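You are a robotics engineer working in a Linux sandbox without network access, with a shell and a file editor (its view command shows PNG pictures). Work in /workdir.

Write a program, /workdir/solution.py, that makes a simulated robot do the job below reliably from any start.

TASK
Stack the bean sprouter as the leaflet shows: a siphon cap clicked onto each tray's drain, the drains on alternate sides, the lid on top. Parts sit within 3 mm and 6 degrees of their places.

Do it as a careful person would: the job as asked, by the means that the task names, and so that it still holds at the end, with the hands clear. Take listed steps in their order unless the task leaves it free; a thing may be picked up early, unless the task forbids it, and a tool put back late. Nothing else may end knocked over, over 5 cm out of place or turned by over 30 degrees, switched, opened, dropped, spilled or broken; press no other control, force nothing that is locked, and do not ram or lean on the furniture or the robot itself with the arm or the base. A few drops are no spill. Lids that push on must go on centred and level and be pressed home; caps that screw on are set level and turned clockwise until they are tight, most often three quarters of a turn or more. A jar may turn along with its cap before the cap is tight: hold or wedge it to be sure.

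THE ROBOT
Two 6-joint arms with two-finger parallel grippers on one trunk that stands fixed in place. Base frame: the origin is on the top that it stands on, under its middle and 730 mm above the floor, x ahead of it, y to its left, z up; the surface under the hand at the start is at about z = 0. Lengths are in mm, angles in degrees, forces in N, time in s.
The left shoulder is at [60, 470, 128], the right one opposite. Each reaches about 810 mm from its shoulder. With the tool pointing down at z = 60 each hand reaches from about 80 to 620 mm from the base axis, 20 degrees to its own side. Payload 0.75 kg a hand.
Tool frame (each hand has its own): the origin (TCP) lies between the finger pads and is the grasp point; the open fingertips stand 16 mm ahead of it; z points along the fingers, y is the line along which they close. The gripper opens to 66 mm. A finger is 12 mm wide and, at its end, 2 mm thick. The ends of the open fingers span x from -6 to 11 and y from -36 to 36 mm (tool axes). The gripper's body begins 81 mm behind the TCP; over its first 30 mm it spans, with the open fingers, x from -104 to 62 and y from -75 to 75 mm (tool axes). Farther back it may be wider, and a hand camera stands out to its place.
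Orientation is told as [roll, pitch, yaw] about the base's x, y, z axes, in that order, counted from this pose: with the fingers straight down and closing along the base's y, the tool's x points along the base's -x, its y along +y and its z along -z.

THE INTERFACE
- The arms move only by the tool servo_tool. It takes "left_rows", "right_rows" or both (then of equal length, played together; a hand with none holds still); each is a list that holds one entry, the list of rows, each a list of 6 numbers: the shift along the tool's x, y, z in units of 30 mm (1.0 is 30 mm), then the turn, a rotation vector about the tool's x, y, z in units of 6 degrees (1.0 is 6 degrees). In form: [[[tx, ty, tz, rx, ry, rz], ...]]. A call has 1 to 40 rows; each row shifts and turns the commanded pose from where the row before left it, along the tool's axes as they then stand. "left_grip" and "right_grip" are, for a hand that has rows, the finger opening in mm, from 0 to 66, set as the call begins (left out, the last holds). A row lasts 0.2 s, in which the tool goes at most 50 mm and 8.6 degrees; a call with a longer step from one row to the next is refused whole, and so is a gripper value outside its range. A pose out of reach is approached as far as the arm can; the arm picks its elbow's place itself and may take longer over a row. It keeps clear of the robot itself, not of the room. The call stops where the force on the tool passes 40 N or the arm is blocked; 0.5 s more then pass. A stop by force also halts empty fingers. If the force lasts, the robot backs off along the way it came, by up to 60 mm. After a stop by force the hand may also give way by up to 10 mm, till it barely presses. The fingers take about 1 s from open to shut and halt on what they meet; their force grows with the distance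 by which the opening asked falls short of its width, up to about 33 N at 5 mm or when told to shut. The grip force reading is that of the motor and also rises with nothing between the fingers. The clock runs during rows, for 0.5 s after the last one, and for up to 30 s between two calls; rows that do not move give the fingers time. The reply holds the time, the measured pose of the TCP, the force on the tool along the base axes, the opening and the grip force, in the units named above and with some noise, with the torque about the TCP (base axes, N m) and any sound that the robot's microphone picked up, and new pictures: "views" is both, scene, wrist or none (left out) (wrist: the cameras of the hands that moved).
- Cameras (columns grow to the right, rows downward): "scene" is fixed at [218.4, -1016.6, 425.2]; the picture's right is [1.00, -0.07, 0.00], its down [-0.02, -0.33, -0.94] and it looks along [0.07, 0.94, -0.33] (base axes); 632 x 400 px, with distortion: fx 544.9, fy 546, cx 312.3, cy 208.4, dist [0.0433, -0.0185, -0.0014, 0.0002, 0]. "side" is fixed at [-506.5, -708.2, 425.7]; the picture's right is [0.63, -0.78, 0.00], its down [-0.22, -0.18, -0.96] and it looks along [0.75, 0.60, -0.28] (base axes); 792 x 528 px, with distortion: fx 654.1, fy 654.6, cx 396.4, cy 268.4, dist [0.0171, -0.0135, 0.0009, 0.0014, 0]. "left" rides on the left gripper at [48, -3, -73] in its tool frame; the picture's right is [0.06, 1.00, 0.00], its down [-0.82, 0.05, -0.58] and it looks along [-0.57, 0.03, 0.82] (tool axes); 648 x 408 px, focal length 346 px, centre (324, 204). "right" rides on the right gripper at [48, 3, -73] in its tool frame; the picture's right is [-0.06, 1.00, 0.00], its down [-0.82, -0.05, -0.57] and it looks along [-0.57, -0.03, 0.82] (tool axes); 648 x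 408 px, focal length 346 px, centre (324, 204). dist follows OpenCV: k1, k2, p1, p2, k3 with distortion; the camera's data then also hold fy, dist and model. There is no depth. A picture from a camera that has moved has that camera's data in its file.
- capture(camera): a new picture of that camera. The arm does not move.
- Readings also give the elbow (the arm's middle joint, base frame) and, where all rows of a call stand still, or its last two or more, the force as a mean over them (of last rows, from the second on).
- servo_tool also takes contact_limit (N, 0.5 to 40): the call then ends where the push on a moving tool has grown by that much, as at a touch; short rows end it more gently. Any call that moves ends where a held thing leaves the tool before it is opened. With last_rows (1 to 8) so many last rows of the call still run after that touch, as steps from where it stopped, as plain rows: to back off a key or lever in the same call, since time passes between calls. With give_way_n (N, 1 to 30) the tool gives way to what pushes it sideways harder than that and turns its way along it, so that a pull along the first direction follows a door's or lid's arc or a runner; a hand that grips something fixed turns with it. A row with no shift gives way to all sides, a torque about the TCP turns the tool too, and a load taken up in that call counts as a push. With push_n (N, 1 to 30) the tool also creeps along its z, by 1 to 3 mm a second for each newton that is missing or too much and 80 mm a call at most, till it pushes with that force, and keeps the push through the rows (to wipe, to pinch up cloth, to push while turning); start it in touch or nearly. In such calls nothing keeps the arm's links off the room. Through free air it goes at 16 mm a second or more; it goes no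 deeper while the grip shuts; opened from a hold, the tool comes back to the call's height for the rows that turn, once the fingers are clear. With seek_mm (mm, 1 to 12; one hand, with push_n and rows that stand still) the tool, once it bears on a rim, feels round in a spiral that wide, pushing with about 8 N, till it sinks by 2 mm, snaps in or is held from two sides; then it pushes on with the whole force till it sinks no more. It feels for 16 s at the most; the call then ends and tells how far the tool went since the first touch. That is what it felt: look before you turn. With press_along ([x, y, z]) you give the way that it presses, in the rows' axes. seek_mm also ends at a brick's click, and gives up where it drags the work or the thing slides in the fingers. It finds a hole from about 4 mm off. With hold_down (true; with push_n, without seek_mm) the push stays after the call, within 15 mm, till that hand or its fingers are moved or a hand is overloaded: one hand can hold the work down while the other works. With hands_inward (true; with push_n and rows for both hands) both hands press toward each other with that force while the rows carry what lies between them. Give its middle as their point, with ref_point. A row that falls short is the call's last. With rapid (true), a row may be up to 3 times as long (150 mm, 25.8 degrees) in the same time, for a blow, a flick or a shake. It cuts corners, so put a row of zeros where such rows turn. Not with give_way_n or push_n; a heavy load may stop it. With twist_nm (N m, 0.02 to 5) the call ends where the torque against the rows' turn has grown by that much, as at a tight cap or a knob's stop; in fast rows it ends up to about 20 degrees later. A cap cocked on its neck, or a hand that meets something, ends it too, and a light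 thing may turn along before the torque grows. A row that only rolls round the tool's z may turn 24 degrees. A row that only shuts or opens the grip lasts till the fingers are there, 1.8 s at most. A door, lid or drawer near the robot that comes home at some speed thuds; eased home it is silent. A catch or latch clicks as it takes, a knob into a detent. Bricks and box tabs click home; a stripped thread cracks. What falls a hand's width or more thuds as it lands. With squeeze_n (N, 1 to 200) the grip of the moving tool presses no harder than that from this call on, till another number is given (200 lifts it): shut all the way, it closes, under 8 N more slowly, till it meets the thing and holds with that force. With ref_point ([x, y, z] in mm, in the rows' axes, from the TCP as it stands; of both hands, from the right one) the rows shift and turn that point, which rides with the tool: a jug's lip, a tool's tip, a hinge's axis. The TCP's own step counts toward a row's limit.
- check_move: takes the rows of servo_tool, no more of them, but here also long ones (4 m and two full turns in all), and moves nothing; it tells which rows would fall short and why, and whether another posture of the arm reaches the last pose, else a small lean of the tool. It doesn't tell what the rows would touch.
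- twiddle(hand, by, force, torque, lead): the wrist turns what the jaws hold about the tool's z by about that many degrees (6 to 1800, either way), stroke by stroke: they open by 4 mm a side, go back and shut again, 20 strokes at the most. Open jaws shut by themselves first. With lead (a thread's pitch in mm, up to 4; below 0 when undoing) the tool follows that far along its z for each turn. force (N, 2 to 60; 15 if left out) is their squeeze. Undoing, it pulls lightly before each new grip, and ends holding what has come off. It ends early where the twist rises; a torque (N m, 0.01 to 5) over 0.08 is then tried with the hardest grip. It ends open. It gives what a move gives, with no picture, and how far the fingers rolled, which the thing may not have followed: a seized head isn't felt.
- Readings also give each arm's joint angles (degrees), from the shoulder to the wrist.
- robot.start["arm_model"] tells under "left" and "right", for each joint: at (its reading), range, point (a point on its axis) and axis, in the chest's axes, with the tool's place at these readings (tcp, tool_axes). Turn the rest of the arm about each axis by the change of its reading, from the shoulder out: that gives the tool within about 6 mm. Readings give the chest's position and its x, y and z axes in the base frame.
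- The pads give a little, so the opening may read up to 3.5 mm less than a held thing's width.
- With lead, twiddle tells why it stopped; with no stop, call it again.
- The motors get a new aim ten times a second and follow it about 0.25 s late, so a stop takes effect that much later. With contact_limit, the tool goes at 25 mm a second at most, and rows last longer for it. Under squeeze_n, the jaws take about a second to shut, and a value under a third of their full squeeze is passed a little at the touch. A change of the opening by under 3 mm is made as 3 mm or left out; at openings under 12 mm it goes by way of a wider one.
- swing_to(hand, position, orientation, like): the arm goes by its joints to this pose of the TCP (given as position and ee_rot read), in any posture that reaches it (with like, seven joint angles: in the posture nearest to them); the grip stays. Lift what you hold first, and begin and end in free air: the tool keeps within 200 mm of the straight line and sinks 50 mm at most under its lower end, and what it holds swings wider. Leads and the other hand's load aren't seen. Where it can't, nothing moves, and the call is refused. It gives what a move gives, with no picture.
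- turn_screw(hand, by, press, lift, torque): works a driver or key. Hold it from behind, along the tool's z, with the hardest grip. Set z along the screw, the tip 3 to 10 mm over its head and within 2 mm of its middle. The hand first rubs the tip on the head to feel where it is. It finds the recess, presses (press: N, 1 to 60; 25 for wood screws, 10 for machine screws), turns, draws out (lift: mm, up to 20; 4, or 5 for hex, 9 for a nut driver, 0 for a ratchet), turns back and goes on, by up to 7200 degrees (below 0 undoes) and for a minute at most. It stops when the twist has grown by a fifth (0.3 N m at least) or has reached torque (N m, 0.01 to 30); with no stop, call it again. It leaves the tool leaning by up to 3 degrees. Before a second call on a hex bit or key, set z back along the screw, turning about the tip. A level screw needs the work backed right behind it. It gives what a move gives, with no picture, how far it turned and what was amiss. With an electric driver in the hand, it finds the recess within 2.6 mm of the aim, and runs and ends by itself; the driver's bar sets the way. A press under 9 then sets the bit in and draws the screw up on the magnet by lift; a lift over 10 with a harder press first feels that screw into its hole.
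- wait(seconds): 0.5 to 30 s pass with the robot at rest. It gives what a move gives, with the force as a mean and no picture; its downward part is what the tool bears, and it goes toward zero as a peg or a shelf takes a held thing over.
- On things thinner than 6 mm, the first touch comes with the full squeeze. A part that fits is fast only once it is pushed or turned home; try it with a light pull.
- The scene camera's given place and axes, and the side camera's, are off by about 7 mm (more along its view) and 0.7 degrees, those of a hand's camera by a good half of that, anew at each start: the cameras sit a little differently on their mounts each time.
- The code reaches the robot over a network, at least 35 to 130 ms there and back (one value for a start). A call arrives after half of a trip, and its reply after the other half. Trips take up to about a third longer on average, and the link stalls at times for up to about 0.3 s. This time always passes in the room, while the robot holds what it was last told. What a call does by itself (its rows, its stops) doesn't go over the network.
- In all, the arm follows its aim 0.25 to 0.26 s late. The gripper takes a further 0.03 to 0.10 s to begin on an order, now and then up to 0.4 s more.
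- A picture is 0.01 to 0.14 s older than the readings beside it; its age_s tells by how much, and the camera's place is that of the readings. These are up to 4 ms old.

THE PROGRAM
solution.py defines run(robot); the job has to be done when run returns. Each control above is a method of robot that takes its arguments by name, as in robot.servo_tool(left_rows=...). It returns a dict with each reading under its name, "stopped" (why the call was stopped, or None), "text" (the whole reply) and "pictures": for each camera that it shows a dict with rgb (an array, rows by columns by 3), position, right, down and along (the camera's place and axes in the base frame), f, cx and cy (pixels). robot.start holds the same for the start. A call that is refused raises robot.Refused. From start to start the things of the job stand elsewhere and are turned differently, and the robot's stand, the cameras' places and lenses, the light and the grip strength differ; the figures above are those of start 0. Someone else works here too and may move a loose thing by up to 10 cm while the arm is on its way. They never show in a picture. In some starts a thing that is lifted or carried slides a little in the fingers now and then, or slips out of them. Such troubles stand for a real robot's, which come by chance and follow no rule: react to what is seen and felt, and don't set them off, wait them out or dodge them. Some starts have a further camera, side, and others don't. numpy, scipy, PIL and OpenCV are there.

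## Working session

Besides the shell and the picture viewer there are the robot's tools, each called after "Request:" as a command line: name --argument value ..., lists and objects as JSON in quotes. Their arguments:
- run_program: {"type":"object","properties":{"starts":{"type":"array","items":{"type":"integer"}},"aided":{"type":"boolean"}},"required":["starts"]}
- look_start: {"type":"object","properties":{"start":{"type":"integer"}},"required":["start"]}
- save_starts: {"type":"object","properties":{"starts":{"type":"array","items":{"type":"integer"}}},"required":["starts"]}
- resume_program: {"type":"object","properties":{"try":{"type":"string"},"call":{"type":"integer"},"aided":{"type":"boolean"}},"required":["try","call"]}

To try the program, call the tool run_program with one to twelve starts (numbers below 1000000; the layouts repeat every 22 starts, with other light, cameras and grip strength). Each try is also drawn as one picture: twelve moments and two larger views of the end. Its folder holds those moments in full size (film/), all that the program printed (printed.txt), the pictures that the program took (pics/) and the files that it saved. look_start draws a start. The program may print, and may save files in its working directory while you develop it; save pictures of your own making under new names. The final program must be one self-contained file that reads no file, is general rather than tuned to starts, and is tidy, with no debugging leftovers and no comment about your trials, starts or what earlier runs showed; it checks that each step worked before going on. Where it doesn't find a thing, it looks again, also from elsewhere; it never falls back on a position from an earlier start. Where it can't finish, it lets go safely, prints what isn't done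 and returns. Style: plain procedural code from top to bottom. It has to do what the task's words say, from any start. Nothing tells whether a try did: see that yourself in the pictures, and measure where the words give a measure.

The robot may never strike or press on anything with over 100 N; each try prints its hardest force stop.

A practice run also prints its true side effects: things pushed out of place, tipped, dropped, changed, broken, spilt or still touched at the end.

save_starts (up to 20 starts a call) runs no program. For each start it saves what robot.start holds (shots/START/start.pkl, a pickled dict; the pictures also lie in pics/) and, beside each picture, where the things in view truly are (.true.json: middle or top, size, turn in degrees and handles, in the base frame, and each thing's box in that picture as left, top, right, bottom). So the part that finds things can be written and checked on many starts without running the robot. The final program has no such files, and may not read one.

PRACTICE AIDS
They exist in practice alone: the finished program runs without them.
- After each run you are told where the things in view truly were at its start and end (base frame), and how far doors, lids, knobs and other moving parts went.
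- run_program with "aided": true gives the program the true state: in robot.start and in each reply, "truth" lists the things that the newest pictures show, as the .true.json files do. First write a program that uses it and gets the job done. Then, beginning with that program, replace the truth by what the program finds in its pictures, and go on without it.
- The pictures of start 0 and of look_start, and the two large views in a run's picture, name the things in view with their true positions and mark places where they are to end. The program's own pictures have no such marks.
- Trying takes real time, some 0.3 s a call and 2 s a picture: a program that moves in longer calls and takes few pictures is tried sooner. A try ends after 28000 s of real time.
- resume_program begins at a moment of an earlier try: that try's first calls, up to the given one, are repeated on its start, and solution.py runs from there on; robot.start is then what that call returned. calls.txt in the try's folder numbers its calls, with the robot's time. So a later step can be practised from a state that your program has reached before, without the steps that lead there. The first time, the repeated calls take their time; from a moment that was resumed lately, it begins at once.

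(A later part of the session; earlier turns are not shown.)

```bash
cd /workdir && ls && wc -l src/*.py && cat src/p1_arm.py src/p2_plan.py
```

```text
pics
runs
shots
solution.py
src
start0
tmp
tools
    44 src/dev.py
   278 src/p1_arm.py
   188 src/p2_plan.py
   302 src/p3_vision.py
   149 src/p4_survey.py
   100 src/p4b_caps.py
   220 src/p5_move.py
   653 src/p6_steps.py
    30 src/x_cap.py
    65 src/x_nest.py
    15 src/x_press.py
    19 src/x_probe.py
    30 src/x_slip.py
    18 src/x_straight.py
    36 src/x_survey.py
    25 src/x_sysid.py
  2172 total
"""Stacks the bean sprouter: three trays with their siphon caps on the dish, the lid on top.

Lengths are in mm and angles in degrees. Poses are 4 x 4 matrices in the base frame.
"""
import cv2
import numpy as np
from scipy.spatial.transform import Rotation

robot = None
HANDS = ('left', 'right')
OTHER = {'left': 'right', 'right': 'left'}
SIDE = {'left': -1, 'right': 1}
UP = np.array([0., 0., 1.])


class GiveUp(Exception):
    """The job cannot go on."""


class Retry(Exception):
    """A step did not work and has to be begun anew."""


# ---------------------------------------------------------------- geometry

def turn(axis, angle):
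    """Pose that turns about the x (0), y (1) or z (2) axis."""
    c, s = np.cos(np.radians(angle)), np.sin(np.radians(angle))
    i, j = (axis + 1) % 3, (axis + 2) % 3
    pose = np.eye(4)
    pose[i, i], pose[i, j], pose[j, i], pose[j, j] = c, -s, s, c
    return pose


def shift(x, y, z):
    pose = np.eye(4)
    pose[:3, 3] = x, y, z
    return pose


def inverse(pose):
    back = np.eye(4)
    back[:3, :3] = pose[:3, :3].T
    back[:3, 3] = -pose[:3, :3].T @ pose[:3, 3]
    return back


def carry(pose, points):
    return np.asarray(points, float) @ pose[:3, :3].T + pose[:3, 3]


def from_steps(steps):
    """Pose from a shift and a rotation vector."""
    pose = shift(*steps[:3])
    pose[:3, :3] = cv2.Rodrigues(np.radians(np.array(steps[3:], float)))[0]
    return pose


def to_steps(pose):
    return np.r_[pose[:3, 3], np.degrees(Rotation.from_matrix(pose[:3, :3]).as_rotvec())]


def from_axes(x, y, z, place):
    pose = shift(*place)
    u, _, v = np.linalg.svd(np.column_stack([x, y, z]))
    pose[:3, :3] = u @ v
    return pose


def unit(vector):
    return vector / (np.linalg.norm(vector, axis=-1, keepdims=True) + 1e-9)


def wrap(angle):
    return (angle + 180) % 360 - 180


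def heading(vector):
    return np.degrees(np.arctan2(vector[1], vector[0]))


def lean(pose):
    return np.degrees(np.arccos(np.clip(pose[2, 2], -1, 1)))


def level(pose, z):
    """The same pose, upright and at height z."""
    return shift(pose[0, 3], pose[1, 3], z) @ turn(2, heading(pose[:3, 0]))


# ---------------------------------------------------------------- the arms

DOWN = turn(1, 180)
PAD = shift(3, 0, 10)
FLANGE = shift(199.7, 0, 0) @ turn(1, -90) @ DOWN
JOINT_LOW = np.array([-150, -60, 24, -150, 14, -171])
JOINT_HIGH = np.array([150, 66, 165, 150, 122, 171])
FRICTION = np.array([.17, .55, .35, .17, .25, .15])
STIFFNESS = np.array([1., 4, 4, .3, .7, .3])
MOUNT = {hand: from_axes([-.0599 * s, .9982, 0], [-.8166, -.0489 * s, -.5752], [-.5741, -.0344 * s, .818],
                         [47.7, 2.9 * s, -73]) for hand, s in SIDE.items()}

reading, sounds = {}, []
arm = {hand: {'zero': np.zeros(6), 'sag': np.zeros(6), 'mount': MOUNT[hand], 'grip': 66, 'load': None, 'barred': []}
       for hand in HANDS}


def chain(hand, q):
    """Tool pose, and a point on and the axis of each joint."""
    waist = shift(60, -470 * SIDE[hand], 128) @ turn(2, q[0])
    elbow = waist @ turn(1, q[1]) @ shift(59.55, 0, 300) @ turn(1, q[2] - 90)
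    wrist = elbow @ shift(300, 0, 0) @ turn(0, q[3]) @ turn(1, q[4])
    points = np.array([f[:3, 3] for f in (waist, waist, elbow, elbow, wrist, wrist)])
    axes = np.array([UP, waist[:3, 1], waist[:3, 1], elbow[:3, 0], wrist[:3, 1], wrist[:3, 0]])
    return wrist @ turn(0, q[5]) @ FLANGE, points, axes


def forward(hand, q):
    return chain(hand, q)[0]


def solve(hand, pose):
    """Joint angles for a tool pose; the arm is stretched if the pose is too far."""
    d = pose[:3, 3] - 199.7 * pose[:3, 2] - [60, -470 * SIDE[hand], 128]
    upper, crank, span = np.hypot(59.55, 300), np.arctan2(59.55, 300), np.linalg.norm(d)
    at_shoulder = np.arccos(np.clip((upper ** 2 + span ** 2 - 300 ** 2) / (2 * upper * span), -1, 1))
    at_elbow = np.arccos(np.clip((upper ** 2 + 300 ** 2 - span ** 2) / (600 * upper), -1, 1))
    q = np.degrees([np.arctan2(d[1], d[0]), np.arctan2(np.hypot(d[0], d[1]), d[2]) - at_shoulder - crank,
                    np.pi - at_elbow + crank])
    m = (turn(2, q[0]) @ turn(1, q[1] + q[2] - 90))[:3, :3].T @ pose[:3, :3] @ FLANGE[:3, :3].T
    return np.r_[q, np.degrees([np.arctan2(m[1, 0], -m[2, 0]), np.arccos(np.clip(m[0, 0], -1, 1)),
                                np.arctan2(m[0, 1], m[0, 2])])]


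def in_range(q):
    """Degrees left to the nearest joint limit."""
    return min((q - JOINT_LOW).min(), (JOINT_HIGH - q).min())


def gravity(hand, q):
    """Torque of the arm's weight on each joint, in N m."""
    pose, points, axes = chain(hand, q)
    shoulder, elbow, wrist = points[::2]
    places = np.array([shoulder + .68 * (elbow - shoulder), elbow + .35 * (wrist - elbow),
                       elbow + .84 * (wrist - elbow), wrist + 47 * pose[:3, 2],
                       wrist + 118 * pose[:3, 2] - 12 * pose[:3, 0]])
    borne = np.triu(np.tile([.79, .32, .41, .11, .6], (6, 1)), -1)
    lever = borne @ places - borne.sum(1)[:, None] * points
    return 9.81e-3 * (lever[:, 0] * axes[:, 1] - lever[:, 1] * axes[:, 0])


def bend(hand, q):
    """True joint angles less those that the motors read."""
    return arm[hand]['zero'] + arm[hand]['sag'] * gravity(hand, q)


def to_motors(hand, q):
    return q - bend(hand, q - bend(hand, q))


def motors(hand):
    pose = shift(*reading[hand + '_position'])
    pose[:3, :3] = Rotation.from_euler('xyz', reading[hand + '_ee_rot'], degrees=True).as_matrix()
    return solve(hand, pose @ DOWN)


def joints(hand):
    q = motors(hand)
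    return q + bend(hand, q)


def tool(hand):
    return forward(hand, joints(hand))


def opening(hand):
    return reading[hand + '_grip_width']


def lead(hand, q, sense):
    """How far the command has to be ahead of joints that move in the given sense."""
    load = gravity(hand, q)[1]
    ahead = FRICTION * sense + arm[hand]['bias']
    ahead[1] += .08 * abs(load) * sense[1] + .8 - .18 * load
    return ahead


def begin_arms():
    reading.update(robot.start)
    for hand in HANDS:
        arm[hand].update(bias=np.zeros(6), sense=np.zeros(6))
        q = motors(hand)
        arm[hand]['command'] = forward(hand, q + lead(hand, q, np.zeros(6)))


def send(hand, poses, grip=None):
    """Commands a run of tool poses. Returns why the arm was stopped, or None."""
    state, rows, options = arm[hand], [], {}
    for pose in poses:
        step = to_steps(inverse(state['command']) @ pose)
        count = int(max(np.linalg.norm(step[:3]) / 45, np.linalg.norm(step[3:]) / 8)) + 1
        for left in range(count, 0, -1):
            step = to_steps(inverse(state['command']) @ pose) / left
            rows.append([float(v) for v in step / [30, 30, 30, 6, 6, 6]])
            state['command'] = state['command'] @ from_steps(step)
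    if grip is not None:
        state['grip'] = options[hand + '_grip'] = float(grip)
    for first in range(0, len(rows), 40):
        options[hand + '_rows'] = [rows[first:first + 40]]
        reading.update(robot.servo_tool(**options))
        sounds.append(str(reading.pop('heard', '')))
        if reading['stopped']:
            state.update(command=forward(hand, motors(hand)), bias=np.zeros(6))
            return reading['stopped']
        if 'out of reach' in reading['text']:
            state['bias'] = np.zeros(6)
            state['command'] = forward(hand, motors(hand) + lead(hand, motors(hand), state['sense']))
            return 'a pose was out of reach'
    return None


def follow(hand, path, speed=30., grip=None):
    """Moves through true joint positions, easing in and out; speed is in mm a row."""
    state = arm[hand]
    path = np.array([motors(hand)] + [to_motors(hand, q) for q in path])
    places = np.array([forward(hand, q)[:3, 3] for q in path])
    length = np.maximum(np.linalg.norm(np.diff(places, axis=0), axis=1), 4.5 * np.abs(np.diff(path, axis=0)).max(1))
    length = np.r_[0, np.cumsum(length + 1e-6)]
    share = np.linspace(0, 1, int(1.4 * length[-1] / speed) + 2)[1:]
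    poses, last = [], path[0]
    for at in length[-1] * (share - .12 * np.sin(2 * np.pi * share)):
        q = np.array([np.interp(at, length, column) for column in path.T])
        moves = np.abs(q - last) > .15
        state['sense'] = np.where(moves, np.sign(q - last), state['sense'])
        last = np.where(moves, q, last)
        poses.append(forward(hand, q + lead(hand, q, state['sense'])))
    return send(hand, poses + poses[-1:], grip)


def line(hand, start, end, step=12.):
    """Joint positions along a straight line between two tool poses."""
    rotation = to_steps(inverse(start) @ end)[3:]
    way = end[:3, 3] - start[:3, 3]
    count = int(max(np.linalg.norm(way) / step, np.linalg.norm(rotation) / 6)) + 1
    return [solve(hand, shift(*(way * share)) @ start @ from_steps(np.r_[0, 0, 0, rotation * share]))
            for share in np.linspace(0, 1, count + 1)[1:]]


def learn_lead(hand):
    """Takes note of how far the arm trails its command. The tool has to be in free air."""
    state, q = arm[hand], motors(hand)
    state['bias'] += solve(hand, state['command']) - q - lead(hand, q, state['sense'])


def settle(hand, pose, within, rounds, height=1.):
    """Works the friction's lag off, in free air, until pads and load are at the pose; height weighs an error in z."""
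    state, goal = arm[hand], to_motors(hand, solve(hand, pose))
    points = np.vstack([PAD[:3, 3], load_points(hand)])
    for _ in range(rounds):
        if np.linalg.norm((carry(tool(hand), points) - carry(pose, points)) * [1, 1, height], axis=1).max() < within:
            break
        error = goal - motors(hand)
        if np.abs(error).max() > 20:
            return 'it does not follow'
        active = np.abs(error) > [.08, .1, .1, .2, .2, .3]
        sense = np.where(active, np.sign(error), state['sense'])
        slack = lead(hand, goal, sense) - lead(hand, goal, state['sense'])
        command = solve(hand, state['command']) + error * [.7, 1, .9, .6, .6, .7] + slack * [.3, .85, .6, .2, .3, .2]
        state['sense'] = sense
        stopped = send(hand, [forward(hand, command)] * 2)
        if stopped:
            return stopped
    learn_lead(hand)
    return None


def set_grip(hand, width):
    return send(hand, [arm[hand]['command']] * 5, width)


# ---------------------------------------------------------------- the things and the room

TRAYS = ('green', 'yellow', 'orange')
BELOW = {'green': 'dish', 'yellow': 'green', 'orange': 'yellow', 'lid': 'orange'}
TOP = {'dish': 45., 'green': 46., 'yellow': 46., 'orange': 46., 'lid': 10.}
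FOOT = 6.
FLOOR = 8.
DRAIN = np.array([45., 0., 25.])
CAP_RADIUS, CAP_LENGTH = 9., 23.

where = {}
stack = ['dish']
capped = []
lost = []
setbacks = []
chance = np.random.default_rng(0)


def whim(size):
    """A random amount that grows with each setback, so that a step that went wrong is tried in another way."""
    return size * min(len(setbacks), 3) * chance.normal()


def box_points(low, high, spacing):
    """Points on the surface of a box."""
    ticks = [np.linspace(a, b, int((b - a) / spacing) + 2) for a, b in zip(low, high)]
    grid = np.stack(np.meshgrid(*ticks), -1).reshape(-1, 3)
    return grid[((grid == low) | (grid == high)).any(1)]


def solids(name):
    """A thing's boxes in its own frame, as (low corner, high corner, rounding)."""
    if name.startswith('cap'):
        return [((0, 0, -4), (0, 0, 4), 10)]
    if name == 'lid':
        return [((-75, -55, 0), (75, 55, 10), 0), ((-25, -8, 10), (25, 8, 30), 0)]
    if name == 'rack':
        return [((-70, -20, 0), (70, 20, 10), 0), ((-48, -3, 10), (48, 3, 17), 0)]
    if name == 'leaflet':
        return [((-210, -96.5 + .73 * z, z), (210, 96.5, z + 15), 0) for z in range(0, 265, 15)]
    top = TOP[name]
    return [((-75, -55, 0), (75, 55, FLOOR), 0), ((-75, -55, 0), (-72, 55, top), 0), ((72, -55, 0), (75, 55, top), 0),
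            ((-75, -55, 0), (75, -52, top), 0), ((-75, 52, 0), (75, 55, top), 0)]


HAND_BODY = [((-30, -62, -111), (25, 62, -81), 0), ((-32, -30, -200), (27, 30, -111), 0),
             ((-104, -24, -145), (-30, 24, -96), 0), ((36, -14, -100), (62, 14, -72), 0)]
BODY_POINTS = np.vstack([box_points(low, high, 24) for low, high, _ in HAND_BODY])


def hand_points(width):
    """Points on the fingers and on the gripper's body, in the tool frame."""
    z = np.r_[np.arange(16, -40, -5.), -50, -60, -70, -81]
    back, front = np.maximum(-1.4 + .365 * (z - 16), -28), np.minimum(8.3 - .205 * (z - 16), 22)
    fingers = [np.column_stack([x, side * (width / 2 + y), z]) for side in (-1, 1) for x in (back, front)
               for y in (0 * z, 2.1 - .425 * (z - 16))]
    return np.vstack(fingers + [BODY_POINTS])


def rod(start, end, radius):
    along = unit(end - start)
    across = unit(np.cross(along, [.6, .8, .01]))
    pose = from_axes(along, across, np.cross(along, across), start)
    return pose, (0, 0, 0), (np.linalg.norm(end - start), 0, 0), radius


def as_boxes(boxes):
    """Axes, middles, half sizes and roundings of boxes that are given as (pose, low, high, rounding)."""
    poses, low, high, rounding = (np.array(column, float) for column in zip(*boxes))
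    middle = np.einsum('bij,bj->bi', poses[:, :3, :3], (low + high) / 2) + poses[:, :3, 3]
    return poses[:, :3, :3], middle, (high - low) / 2, rounding


def arm_boxes(hand, at=None):
    """An arm with its load and a margin; its tool may be thought elsewhere."""
    pose, points, _ = chain(hand, joints(hand) if at is None else solve(hand, at))
    boxes = [(pose, low, high, 25) for low, high, _ in HAND_BODY] + [(pose, (-10, -40, -81), (10, 40, 16), 25)]
    if arm[hand]['load']:
        boxes += [(pose @ arm[hand]['held'], *solid) for solid in solids(arm[hand]['load'])]
    return boxes + [rod(points[0], points[2], 70), rod(points[2], points[4], 55)]


def obstacles(hand, without=(), placed=None, other_at=None):
    """All that this hand has to keep clear of, but for the table. Things and the other tool may be thought elsewhere."""
    here = np.eye(4)
    boxes = [(here, (0, 0, 0), (0, 0, 20), 48), (here, (-30, 0, 0), (0, 0, 700), 25),
             (here, (-900, 580, 0), (900, 900, 900), 0)]
    for y in (-470, 470):
        boxes += [(shift(60, y, 0) @ turn(2, a), (-108, -62, 0), (108, 62, 88), 7) for a in (0, 60, 120)]
        boxes.append((here, (60, y, 0), (60, y, 165), 68))
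    boxes += arm_boxes(OTHER[hand], other_at)
    if 'leaflet' not in where:
        boxes += [(here, (390 + .73 * z, -330, z), (700, 330, z + 15), 0) for z in range(0, 265, 15)]
    for name, pose in {**where, **(placed or {})}.items():
        if name not in without and name not in (arm['left']['load'], arm['right']['load']):
            boxes += [(pose, *solid) for solid in solids(name)]
    return as_boxes(boxes)


def distances(points, boxes):
    """Distance from each point to the nearest box."""
    axes, middle, half, rounding = boxes
    beyond = np.abs((points[None] - middle[:, None]) @ axes) - half[:, None]
    outside = np.sqrt((np.maximum(beyond, 0) ** 2).sum(2))
    return (outside + np.minimum(beyond.max(2), 0) - rounding[:, None]).min(0)


def load_points(hand):
    name = arm[hand]['load']
    if name is None:
        return np.zeros((0, 3))
    points = [box_points(np.subtract(low, r), np.add(high, r), 22) for low, high, r in solids(name)]
    return carry(arm[hand]['held'], np.vstack(points))


def clearance(hand, path, boxes, shape, table=True, spare=0):
    """Least room that the arm and the points of its tool have along joint positions."""
    least, barred = 99., [q for q in arm[hand]['barred'] if np.abs(q - joints(hand)).max() > 9]
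    for q in path:
        if in_range(q) < spare or any(np.abs(q - other).max() < 6 for other in barred):
            return -50
        pose, points, _ = chain(hand, q)
        outline = carry(pose, shape)
        crank = points[0] + (turn(2, q[0]) @ turn(1, q[1]))[:3, 2] * 300
        links = np.vstack([crank, np.linspace(points[2], points[4], 7)])
        room = distances(np.vstack([links, outline]), boxes)
        room[:8] -= [42] + [35] * 7
        folded = distances(outline, (np.eye(3)[None], np.array([(points[0] + points[2]) / 2]),
                                     np.array([[0, 0, 60.]]), np.array([65.])))
        least = min(least, room.min(), folded.min(), outline[:, 2].min() if table else 99)
        if least < -20:
            break
    return least


def between(hand, start, end):
    """Joint positions from one to the other; a tray is kept level on the way."""
    path = list(np.linspace(start, end, int(np.abs(end - start).max() / 4) + 2)[1:])
    if arm[hand]['load'] in TRAYS:
        held = arm[hand]['held']
        trays = [forward(hand, q) @ held for q in path[:-1]]
        path[:-1] = [solve(hand, level(tray, tray[2, 3]) @ inverse(held)) for tray in trays]
    return path


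def find_way(hand, goal):
    """Joint positions that lead up, across and down to the goal, as low as there is room for; None if there are none."""
    boxes, shape = obstacles(hand), np.vstack([hand_points(max(arm[hand]['grip'], opening(hand))), load_points(hand)])

    def room(path):
        return clearance(hand, path, boxes, shape, spare=min(0, in_range(joints(hand)) - 1))

    def rise(pose):
        """The way straight up, as far as it is within reach and gets no tighter."""
        path = [solve(hand, pose)]
        least = min(16, room(path) - 2) if room(path) > 2 else -40
        for z in np.arange(15, 330 - pose[2, 3], 15):
            q = solve(hand, shift(0, 0, z) @ pose)
            if room([q]) < least:
                break
            path.append(q)
        return path

    def upto(path, z):
        return path[:1] + [q for q in path[1:] if forward(hand, q)[2, 3] < z]

    if room([solve(hand, goal)]) < 0:
        return None
    out, back = rise(tool(hand)), rise(goal)
    tries = [(z, None) for z in range(0, 360, 30)]
    tries += [(chance.uniform(100, 300), chance.normal([0, -10, 0, 0, 0, 0], [25, 18, 18, 15, 15, 30])) for _ in range(60)]
    for need in (16, 6, 0):
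        for z, detour in tries:
            up, down = upto(out, z), upto(back, z)[::-1]
            via = (up[-1] + down[0]) / 2 + (0 if detour is None else detour)
            over = up[-1:] + between(hand, up[-1], via) + between(hand, via, down[0])
            if np.abs(np.diff(over, axis=0)).max() < 25 and room(over) >= need:
                return up[1:] + over[1:] + down[1:]
    return None


def view_pose(hand, target, bearing, slant, distance, aim=20):
    """Tool pose from which the camera has the target just above the fingers; slant is counted from straight down."""
    sight = turn(2, bearing) @ turn(1, -slant)
    camera = np.asarray(target, float) + distance * sight[:3, 2]
    return shift(*camera) @ sight @ turn(1, aim) @ DOWN @ shift(*-MOUNT[hand][:3, 3])
```

```bash
cd /workdir && cat src/p3_vision.py
```

```text
# ---------------------------------------------------------------- pictures

TABLE_COLOUR = np.array([104., 127., 153.])
LUMA = np.array([.299, .587, .114], np.float32)
HUES = {'green': (75, 150, .25), 'yellow': (38, 68, .3), 'orange': (8, 31, .27), 'rack': (20, 45, .2),
        'cap': (-22, 8, .35)}


def view_of(hand, reply):
    """A hand camera's picture with the arm's posture at that moment."""
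    picture = reply['pictures'][hand]
    camera = from_axes(picture['right'], picture['down'], picture['along'], picture['position'])
    return {'hand': hand, 'rgb': picture['rgb'], 'f': picture['f'], 'centre': np.array([picture['cx'], picture['cy']]),
            'q': solve(hand, camera @ inverse(MOUNT[hand])), 'width': opening(hand), 'masks': {}}


def tool_of(view):
    return forward(view['hand'], view['q'] + bend(view['hand'], view['q']))


def camera_of(view):
    return tool_of(view) @ arm[view['hand']]['mount']


def project(view, points):
    return points[..., :2] / np.maximum(points[..., 2:], 1) * view['f'] + view['centre']


def pixels(image, places):
    """The image at these places; zero outside of it."""
    places = (np.atleast_3d(places.T).T - .5).astype(np.float32) if places.ndim == 2 else (places - .5).astype(np.float32)
    return cv2.remap(image, places[..., 0], places[..., 1], cv2.INTER_LINEAR)


def balance(views):
    """Channel gains that give the table, the commonest bluish colour, its usual tint."""
    colours = np.vstack([view['rgb'][::4, ::4].reshape(-1, 3) for view in views]).astype(np.float32)
    colours = colours[(colours.min(1) > 45) & (colours.max(1) < 245)]
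    tint = np.log(colours[:, [0, 2]] / colours[:, 1:2])
    tint = tint[tint[:, 1] > tint[:, 0]]
    counts, reds, blues = np.histogram2d(*tint.T, bins=60, range=[[-.6, .3], [-.3, .6]])
    i, j = np.unravel_index(cv2.GaussianBlur(counts, (0, 0), 1.5).argmax(), counts.shape)
    red, blue = np.exp(np.median(tint[np.hypot(*(tint - [reds[i], blues[j]]).T) < .07], 0))
    return (TABLE_COLOUR / TABLE_COLOUR[1] / [red, 1, blue]).astype(np.float32)


def image_of(view):
    if 'image' not in view:
        gain = arm[view['hand']]['gain']
        view['image'] = np.minimum(view['rgb'] * gain, 255 * gain.min())
    return view['image']


def mask_of(view, kind):
    """1 where the picture has this kind's colour, else 0. Kind 'open' is all that the fingers leave in sight."""
    kind = 'white' if kind in ('dish', 'lid') else kind.rstrip('012')
    if kind in view['masks']:
        return view['masks'][kind]
    if kind == 'open':
        mask = np.zeros(view['rgb'].shape[:2], np.uint8)
        mask[3:-3, 3:-3] = 1
        points = carry(inverse(arm[view['hand']]['mount']), hand_points(view['width'])[:-len(BODY_POINTS)])
        for finger in np.split(points, 2):
            hull = cv2.convexHull(project(view, finger[finger[:, 2] > 8]).astype(np.int32))
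            cv2.fillConvexPoly(mask, hull, 0)
            cv2.polylines(mask, [hull], True, 0, 9)
    else:
        smooth = cv2.GaussianBlur(image_of(view), (0, 0), .8)
        hue, saturation, value = cv2.split(cv2.cvtColor(smooth / 255, cv2.COLOR_RGB2HSV))
        blueness = np.log((smooth[..., 2] + 3) / (smooth[..., 0] + 3))
        if kind == 'table':
            mask = (blueness > .22) & (hue > 180) & (hue < 240) & (view['rgb'].min(2) < 225)
        elif kind == 'white':
            mask = (blueness < .2) & (saturation < .3) & (value > .3) | (view['rgb'].min(2) > 240)
        else:
            low, high, least = HUES[kind]
            if kind in ('orange', 'yellow'):
                glare = cv2.dilate(view['rgb'][..., 0], np.ones((3, 3))) > 245
                high, least = high + 20 * glare * (kind == 'orange'), least - .17 * glare
            mask = ((hue - low) % 360 < high - low) & (saturation > least) & (value > .1)
    view['masks'][kind] = mask.astype(np.float32)
    return view['masks'][kind]


def peak(strength, offsets):
    """Place and height of each row's highest inner maximum."""
    k = strength[:, 1:-1].argmax(1) + 1
    before, at, after = (strength[np.arange(len(k)), k + d] for d in (-1, 0, 1))
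    fraction = np.clip(.5 * (before - after) / np.minimum(before - 2 * at + after, -1e-6), -1, 1)
    return offsets[k] + fraction * (offsets[1] - offsets[0]), at * (at >= before) * (at >= after)


def fall(profile):
    return profile[:, :-4] + profile[:, 1:-3] - profile[:, 3:-1] - profile[:, 4:]


def across(image, places, normals, offsets):
    return pixels(image, places[:, None] + normals[:, None] * offsets[:, None])


def fit_edges(view, pose, points, edges, normals, prior, spread, scale):
    """Pose in the camera's frame that lays model points on edges. Gives it, the misses and its information."""
    for _ in range(4):
        seen = carry(pose, points)
        miss = ((project(view, seen) - edges) * normals).sum(1)
        slope = np.column_stack([normals, -(normals * seen[:, :2]).sum(1) / seen[:, 2]]) * view['f'] / seen[:, 2:]
        slope = slope @ pose[:3, :3]
        slope = np.column_stack([slope, np.radians(np.cross(points, slope))])
        weight = 1 / (1 + (miss / scale) ** 2) ** 2 / scale ** 2
        information = slope.T @ (slope * weight[:, None])
        pull = slope.T @ (weight * miss) + to_steps(inverse(prior) @ pose) / spread ** 2
        pose = pose @ from_steps(-np.linalg.solve(information + np.diag(1 / spread ** 2), pull))
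    return pose, miss, information


def find_mount(views):
    """The camera's place on the gripper, from the edges of the open fingers."""
    view, points, tangents = views[0], [], []
    corners = np.array([(8.32, 0, 15.93), (-1.43, 0, 15.93), (-21.83, 5.68, -40), (15.68, 17.39, -20), (8.32, 2.14, 15.93)])
    for side in (-1, 1):
        placed = (corners + [0, np.mean([v['width'] for v in views]) / 2, 0]) * [1, side, 1]
        for a, b, count in ((0, 1, 10), (1, 2, 24), (3, 4, 20)):
            points.append(placed[a] + np.linspace(.12, .88, count)[:, None] * (placed[b] - placed[a]))
            tangents.append(np.tile(side * (placed[b] - placed[a]), (count, 1)))
    points, tangents = np.vstack(points), np.vstack(tangents)
    grey = cv2.GaussianBlur(np.mean([np.sqrt(v['rgb'].mean(2)) for v in views], 0).astype(np.float32), (0, 0), .7)
    pose = prior = inverse(MOUNT[view['hand']])
    for reach in (45, 30, 15, 8, 4, 2, 2):
        places = project(view, carry(pose, points))
        along = unit(project(view, carry(pose, points + .01 * tangents)) - places)
        normals, offsets = along[:, ::-1] * [-1, 1], np.arange(-reach - 2, reach + 2.1, .5)
        profile = across(grey, places, normals, offsets)
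        offset, strength = peak(-fall(profile) * (profile[:, :-4] > 1.5), offsets[2:-2])
        edges = places + normals * offset[:, None]
        good = (strength > 1.2) & (edges > 5).all(1) & (edges < 2 * view['centre'] - 5).all(1)
        pose, _, _ = fit_edges(view, pose, points[good], edges[good], normals[good], prior,
                               np.array([5, 5, 5, .4, .4, .4]), reach / 4)
    return inverse(pose)


# ---------------------------------------------------------------- outlines of things

def ring(half_x, half_y, radius, z, count=4):
    angles = np.radians(np.linspace(0, 90, count) + 90 * np.arange(4)[:, None])
    corners = np.array([(1, 1), (-1, 1), (-1, -1), (1, -1)]) * [half_x - radius, half_y - radius]
    flat = (corners[:, None] + radius * np.stack([np.cos(angles), np.sin(angles)], -1)).reshape(-1, 2)
    return np.column_stack([flat, np.full(len(flat), z)])


def outline(name, z):
    """Points whose hull is a thing's shape. At height z its foot may be sunk in a tray below."""
    if name.startswith('cap'):
        return np.vstack([ring(r, r, r, at, 7) for r, at in ((8.4, -11.5), (9, -10.9), (9, 10.5), (8, 11.5))])
    top, corner = (TOP[name], 1) if name == 'lid' else (TOP[name] - .7, 5)
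    foot = 3 if name == 'dish' else FOOT
    sunk = np.clip(TOP[BELOW[name]] + where[BELOW[name]][2, 3] - z, 0, FOOT) if name in BELOW and z > 25 else 0
    return np.vstack([ring(74.6, 54.6, corner - .6, top), ring(75.2, 55.2, corner, top - .6),
                      ring(75.2, 55.2, corner, foot + .6), ring(74.6, 54.6, corner - .6, foot), ring(71, 51, .5, sunk, 2)])


def silhouette(view, pose, model, step):
    """Points along the model's silhouette: in its own frame, in the picture, and their outward normals."""
    seen = carry(pose, model)
    flat = project(view, seen)
    a = cv2.convexHull(flat.astype(np.float32), returnPoints=False)[:, 0]
    b = np.roll(a, -1)
    run = flat[b] - flat[a]
    length = np.r_[0, np.cumsum(np.linalg.norm(run, axis=1))]
    at = np.arange(0, length[-1], max(step, length[-1] / 600))
    k = np.searchsorted(length, at, side='right') - 1
    share = (at - length[k]) / (length[k + 1] - length[k])
    share = share * seen[a[k], 2] / (share * seen[a[k], 2] + (1 - share) * seen[b[k], 2])
    points = model[a[k]] + share[:, None] * (model[b[k]] - model[a[k]])
    places, normals = project(view, carry(pose, points)), unit(run[k])[:, ::-1] * [1, -1]
    return points, places, normals * np.sign(((places - flat.mean(0)) * normals).sum(1))[:, None]


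def edge_offsets(view, name, places, normals, heights, reach):
    """Where the edge lies along each normal. Colour finds it; brightness, which is sharper, places it.

    A tray's rim ends where its gleam ends, and its wall where the dark seam below it begins.
    """
    offsets = np.arange(-reach - 4, reach + 4.1, .5)
    profile = across(image_of(view), places, normals, offsets)
    darkening, offsets = fall(330 * (profile / 255) ** 2.2 @ LUMA), offsets[2:-2]
    offset, strength = peak(np.abs(darkening[:, 4:-4]), offsets[4:-4])
    if name in ('dish', 'lid'):
        return offset, strength
    tint = profile[:, 2:-2] - (profile[:, 2:-2] @ LUMA)[..., None]
    tint = (tint * unit(tint[:, :3].mean(1) - tint[:, -3:].mean(1))[:, None]).sum(2)
    rough, contrast = peak(2 * fall(tint)[:, 2:-2], offsets[4:-4])
    rim, seam = heights > 42, (heights < 7) & (name in ('yellow', 'orange'))
    sharp = (strength > 30) & (np.abs(offset - rough) < 1.2) & ~rim
    expected = rough + np.where(rim, .9, -.7)
    dark, fading = peak(np.maximum(darkening, 0) * (np.abs(offsets - expected[:, None]) < 2.7), offsets)
    fading = fading * (rim | seam) * (np.abs(dark - expected) < 2.1)
    offset = np.where(sharp, offset, rough + .3)
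    return (offset + (dark - offset) * fading ** 2 / (fading ** 2 + 18 ** 2),
            np.max([contrast, sharp * strength, fading], 0))


def fit_outline(view, name, guess, spread, reaches=(24, 12, 6)):
    """Fits a thing's silhouette, first to its colour's mask and then to the picture's edges."""
    model, mask, free = outline(name, guess[2, 3]), mask_of(view, name), mask_of(view, 'open')
    pose = prior = inverse(camera_of(view)) @ guess
    spread, step = np.array(spread, float), 1.5 if name.startswith('cap') else 3
    if carry(pose, model)[:, 2].min() < 5:
        return None
    for reach in reaches:
        points, places, normals = silhouette(view, pose, model, 2 * step)
        offsets = np.arange(-reach - 4, reach + 5.)
        sums = np.cumsum(across(mask, places, normals, offsets), 1)
        drop = 2 * sums[:, 4:-4] - sums[:, :-8] - sums[:, 8:]
        k = (drop - np.abs(offsets[4:-4]) / reach).argmax(1)
        edges = places + normals * (offsets[4:-4][k, None] + .5)
        good = (drop[np.arange(len(k)), k] > 2.8) & (pixels(free, edges)[0] > .9)
        if good.sum() < 12:
            return None
        pose, _, _ = fit_edges(view, pose, points[good], edges[good], normals[good], prior, spread, reach / 2.5)
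    for reach in (3, 2, 2):
        points, places, normals = silhouette(view, pose, model, step)
        offset, strength = edge_offsets(view, name, places, normals, points[:, 2], reach)
        edges = places + normals * offset[:, None]
        inside, outside = across(mask, edges, normals, np.array([-3., 3.])).T
        good = (strength > 16) & (inside > .5) & (outside < .5) & (pixels(free, edges)[0] > .9)
        if good.sum() < 20:
            return None
        pose, miss, information = fit_edges(view, pose, points[good], edges[good], normals[good], prior, spread, reach / 2)
    hits, in_sight = (np.abs(miss) < 1).sum(), (pixels(free, places)[0] > .9).sum()
    return {'view': view, 'name': name, 'seen': pose, 'pose': camera_of(view) @ pose, 'information': information,
            'match': hits / max(in_sight, 1), 'whole': hits / len(points),
            'edges': edges[good], 'normals': normals[good], 'points': points[good], 'miss': miss}


VENTS = np.array([(side * 44.8 + 6.3 * k, y, TOP['lid']) for side in (-1, 1) for y in (-24.1, 24.1) for k in range(-2, 3)])


def fit_lid(view, guess, spread):
    """Fits the lid by its dark vents, which show against any background, and by as much of its outline as shows."""
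    grey, pose = view['rgb'].mean(2).astype(np.float32), inverse(camera_of(view)) @ guess
    prior, dark = pose, cv2.morphologyEx(grey, cv2.MORPH_BLACKHAT, np.ones((9, 9)))

    def scan(image, middles, half_x, half_y):
        steps = np.stack(np.meshgrid(np.arange(-half_x, half_x + .1, .5), np.arange(-half_y, half_y + .1, .5), [0.]), -1)
        steps = steps.reshape(-1, 3)
        return steps, pixels(image, project(view, carry(pose, middles[:, None] + steps)))

    steps, seen = scan(cv2.GaussianBlur(dark, (0, 0), 4), VENTS, 24, 24)
    pose = pose @ shift(*steps[np.sqrt(seen).sum(0).argmax()])
    for reach, scale in ((8, 4), (8, 2), (2, .7), (2, .5), (2, .5)):
        steps, seen = scan(cv2.GaussianBlur(dark, (0, 0), 1), VENTS, reach, reach / 2)
        middles = VENTS + np.repeat(steps[seen.reshape(4, 5, -1).sum(1).argmax(1)], 5, 0)
        steps, seen = scan(grey, middles, 3.5, 13.5)
        least, usual = np.percentile(seen[:, (np.abs(steps) > [2.7, 12.7, 1]).any(1)], [5, 50], axis=1)
        weight = np.maximum(.92 - seen / (usual[:, None] + 1), 0)
        good = (least > .7 * usual) & (usual > .5 * usual.max()) & (weight.mean(1) > .02)
        if good.sum() < 8:
            return None
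        middles = middles[good] + weight[good] @ steps / weight[good].sum(1)[:, None]
        vents = (np.repeat(VENTS[good], 2, 0), np.repeat(project(view, carry(pose, middles)), 2, 0),
                 np.tile(np.eye(2), (good.sum(), 1)))
        points, places, normals = silhouette(view, pose, outline('lid', guess[2, 3]), 10)
        offset, strength = edge_offsets(view, 'lid', places, normals, points[:, 2], 3)
        clear = (strength > 30) & (points[:, 2] > 8) & (pixels(mask_of(view, 'open'), places)[0] > .9) & (scale < 1)
        rim = points[clear], (places + normals * offset[:, None])[clear], normals[clear]
        pose, miss, _ = fit_edges(view, pose, *map(np.vstack, zip(vents, rim)), prior, np.array(spread, float), scale)
    return {'pose': camera_of(view) @ pose, 'match': np.sum(np.abs(miss[:2 * good.sum()]) < .6) / VENTS[:, :2].size,
            'whole': 1, 'edges': np.vstack([vents[1], rim[1]]), 'miss': miss, 'seen': pose, 'name': 'lid'}


# ---------------------------------------------------------------- the table from above

CELL = 4.
GRID = np.stack(np.meshgrid(np.arange(-40, 700, CELL), np.arange(-640, 600, CELL), [0.]), -1)[:, :, 0]


def from_above(view, kind, heights):
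    """Map of the table: 1 where the view shows this colour at all of the heights, -1 where it does not, else 0."""
    back, ground = inverse(camera_of(view)), []
    signed = (2 * mask_of(view, kind) - 1) * mask_of(view, 'open')
    for z in heights:
        seen = carry(back, GRID + z * UP)
        ground.append(pixels(signed, project(view, seen)) * (seen[..., 2] > 20) * (seen[..., 2] < 560))
    return np.min(ground, 0)


def best_box(evidence, half_x, half_y, border=16):
    """Pose of the rectangle that best fills the evidence and has none of it round about."""
    reach = int((np.hypot(half_x, half_y) + border) / CELL) + 1
    x, y = CELL * np.mgrid[-reach:reach + 1, -reach:reach + 1][::-1]
    best, place = -9, None
    for yaw in range(0, 180, 6):
        c, s = np.cos(np.radians(yaw)), np.sin(np.radians(yaw))
        beyond = np.maximum(np.abs(c * x + s * y) - half_x, np.abs(c * y - s * x) - half_y)
        inner, rim, outer = beyond < 0, (beyond < 0) & (beyond > -border), (beyond > 0) & (beyond < border)
        kernel = (inner / inner.sum() + rim / rim.sum() - outer / outer.sum()) / 3
        _, score, _, (column, row) = cv2.minMaxLoc(cv2.filter2D(evidence, -1, kernel, borderType=cv2.BORDER_CONSTANT))
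        if score > best:
            best, place = score, shift(*GRID[row, column]) @ turn(2, yaw)
    return place
```

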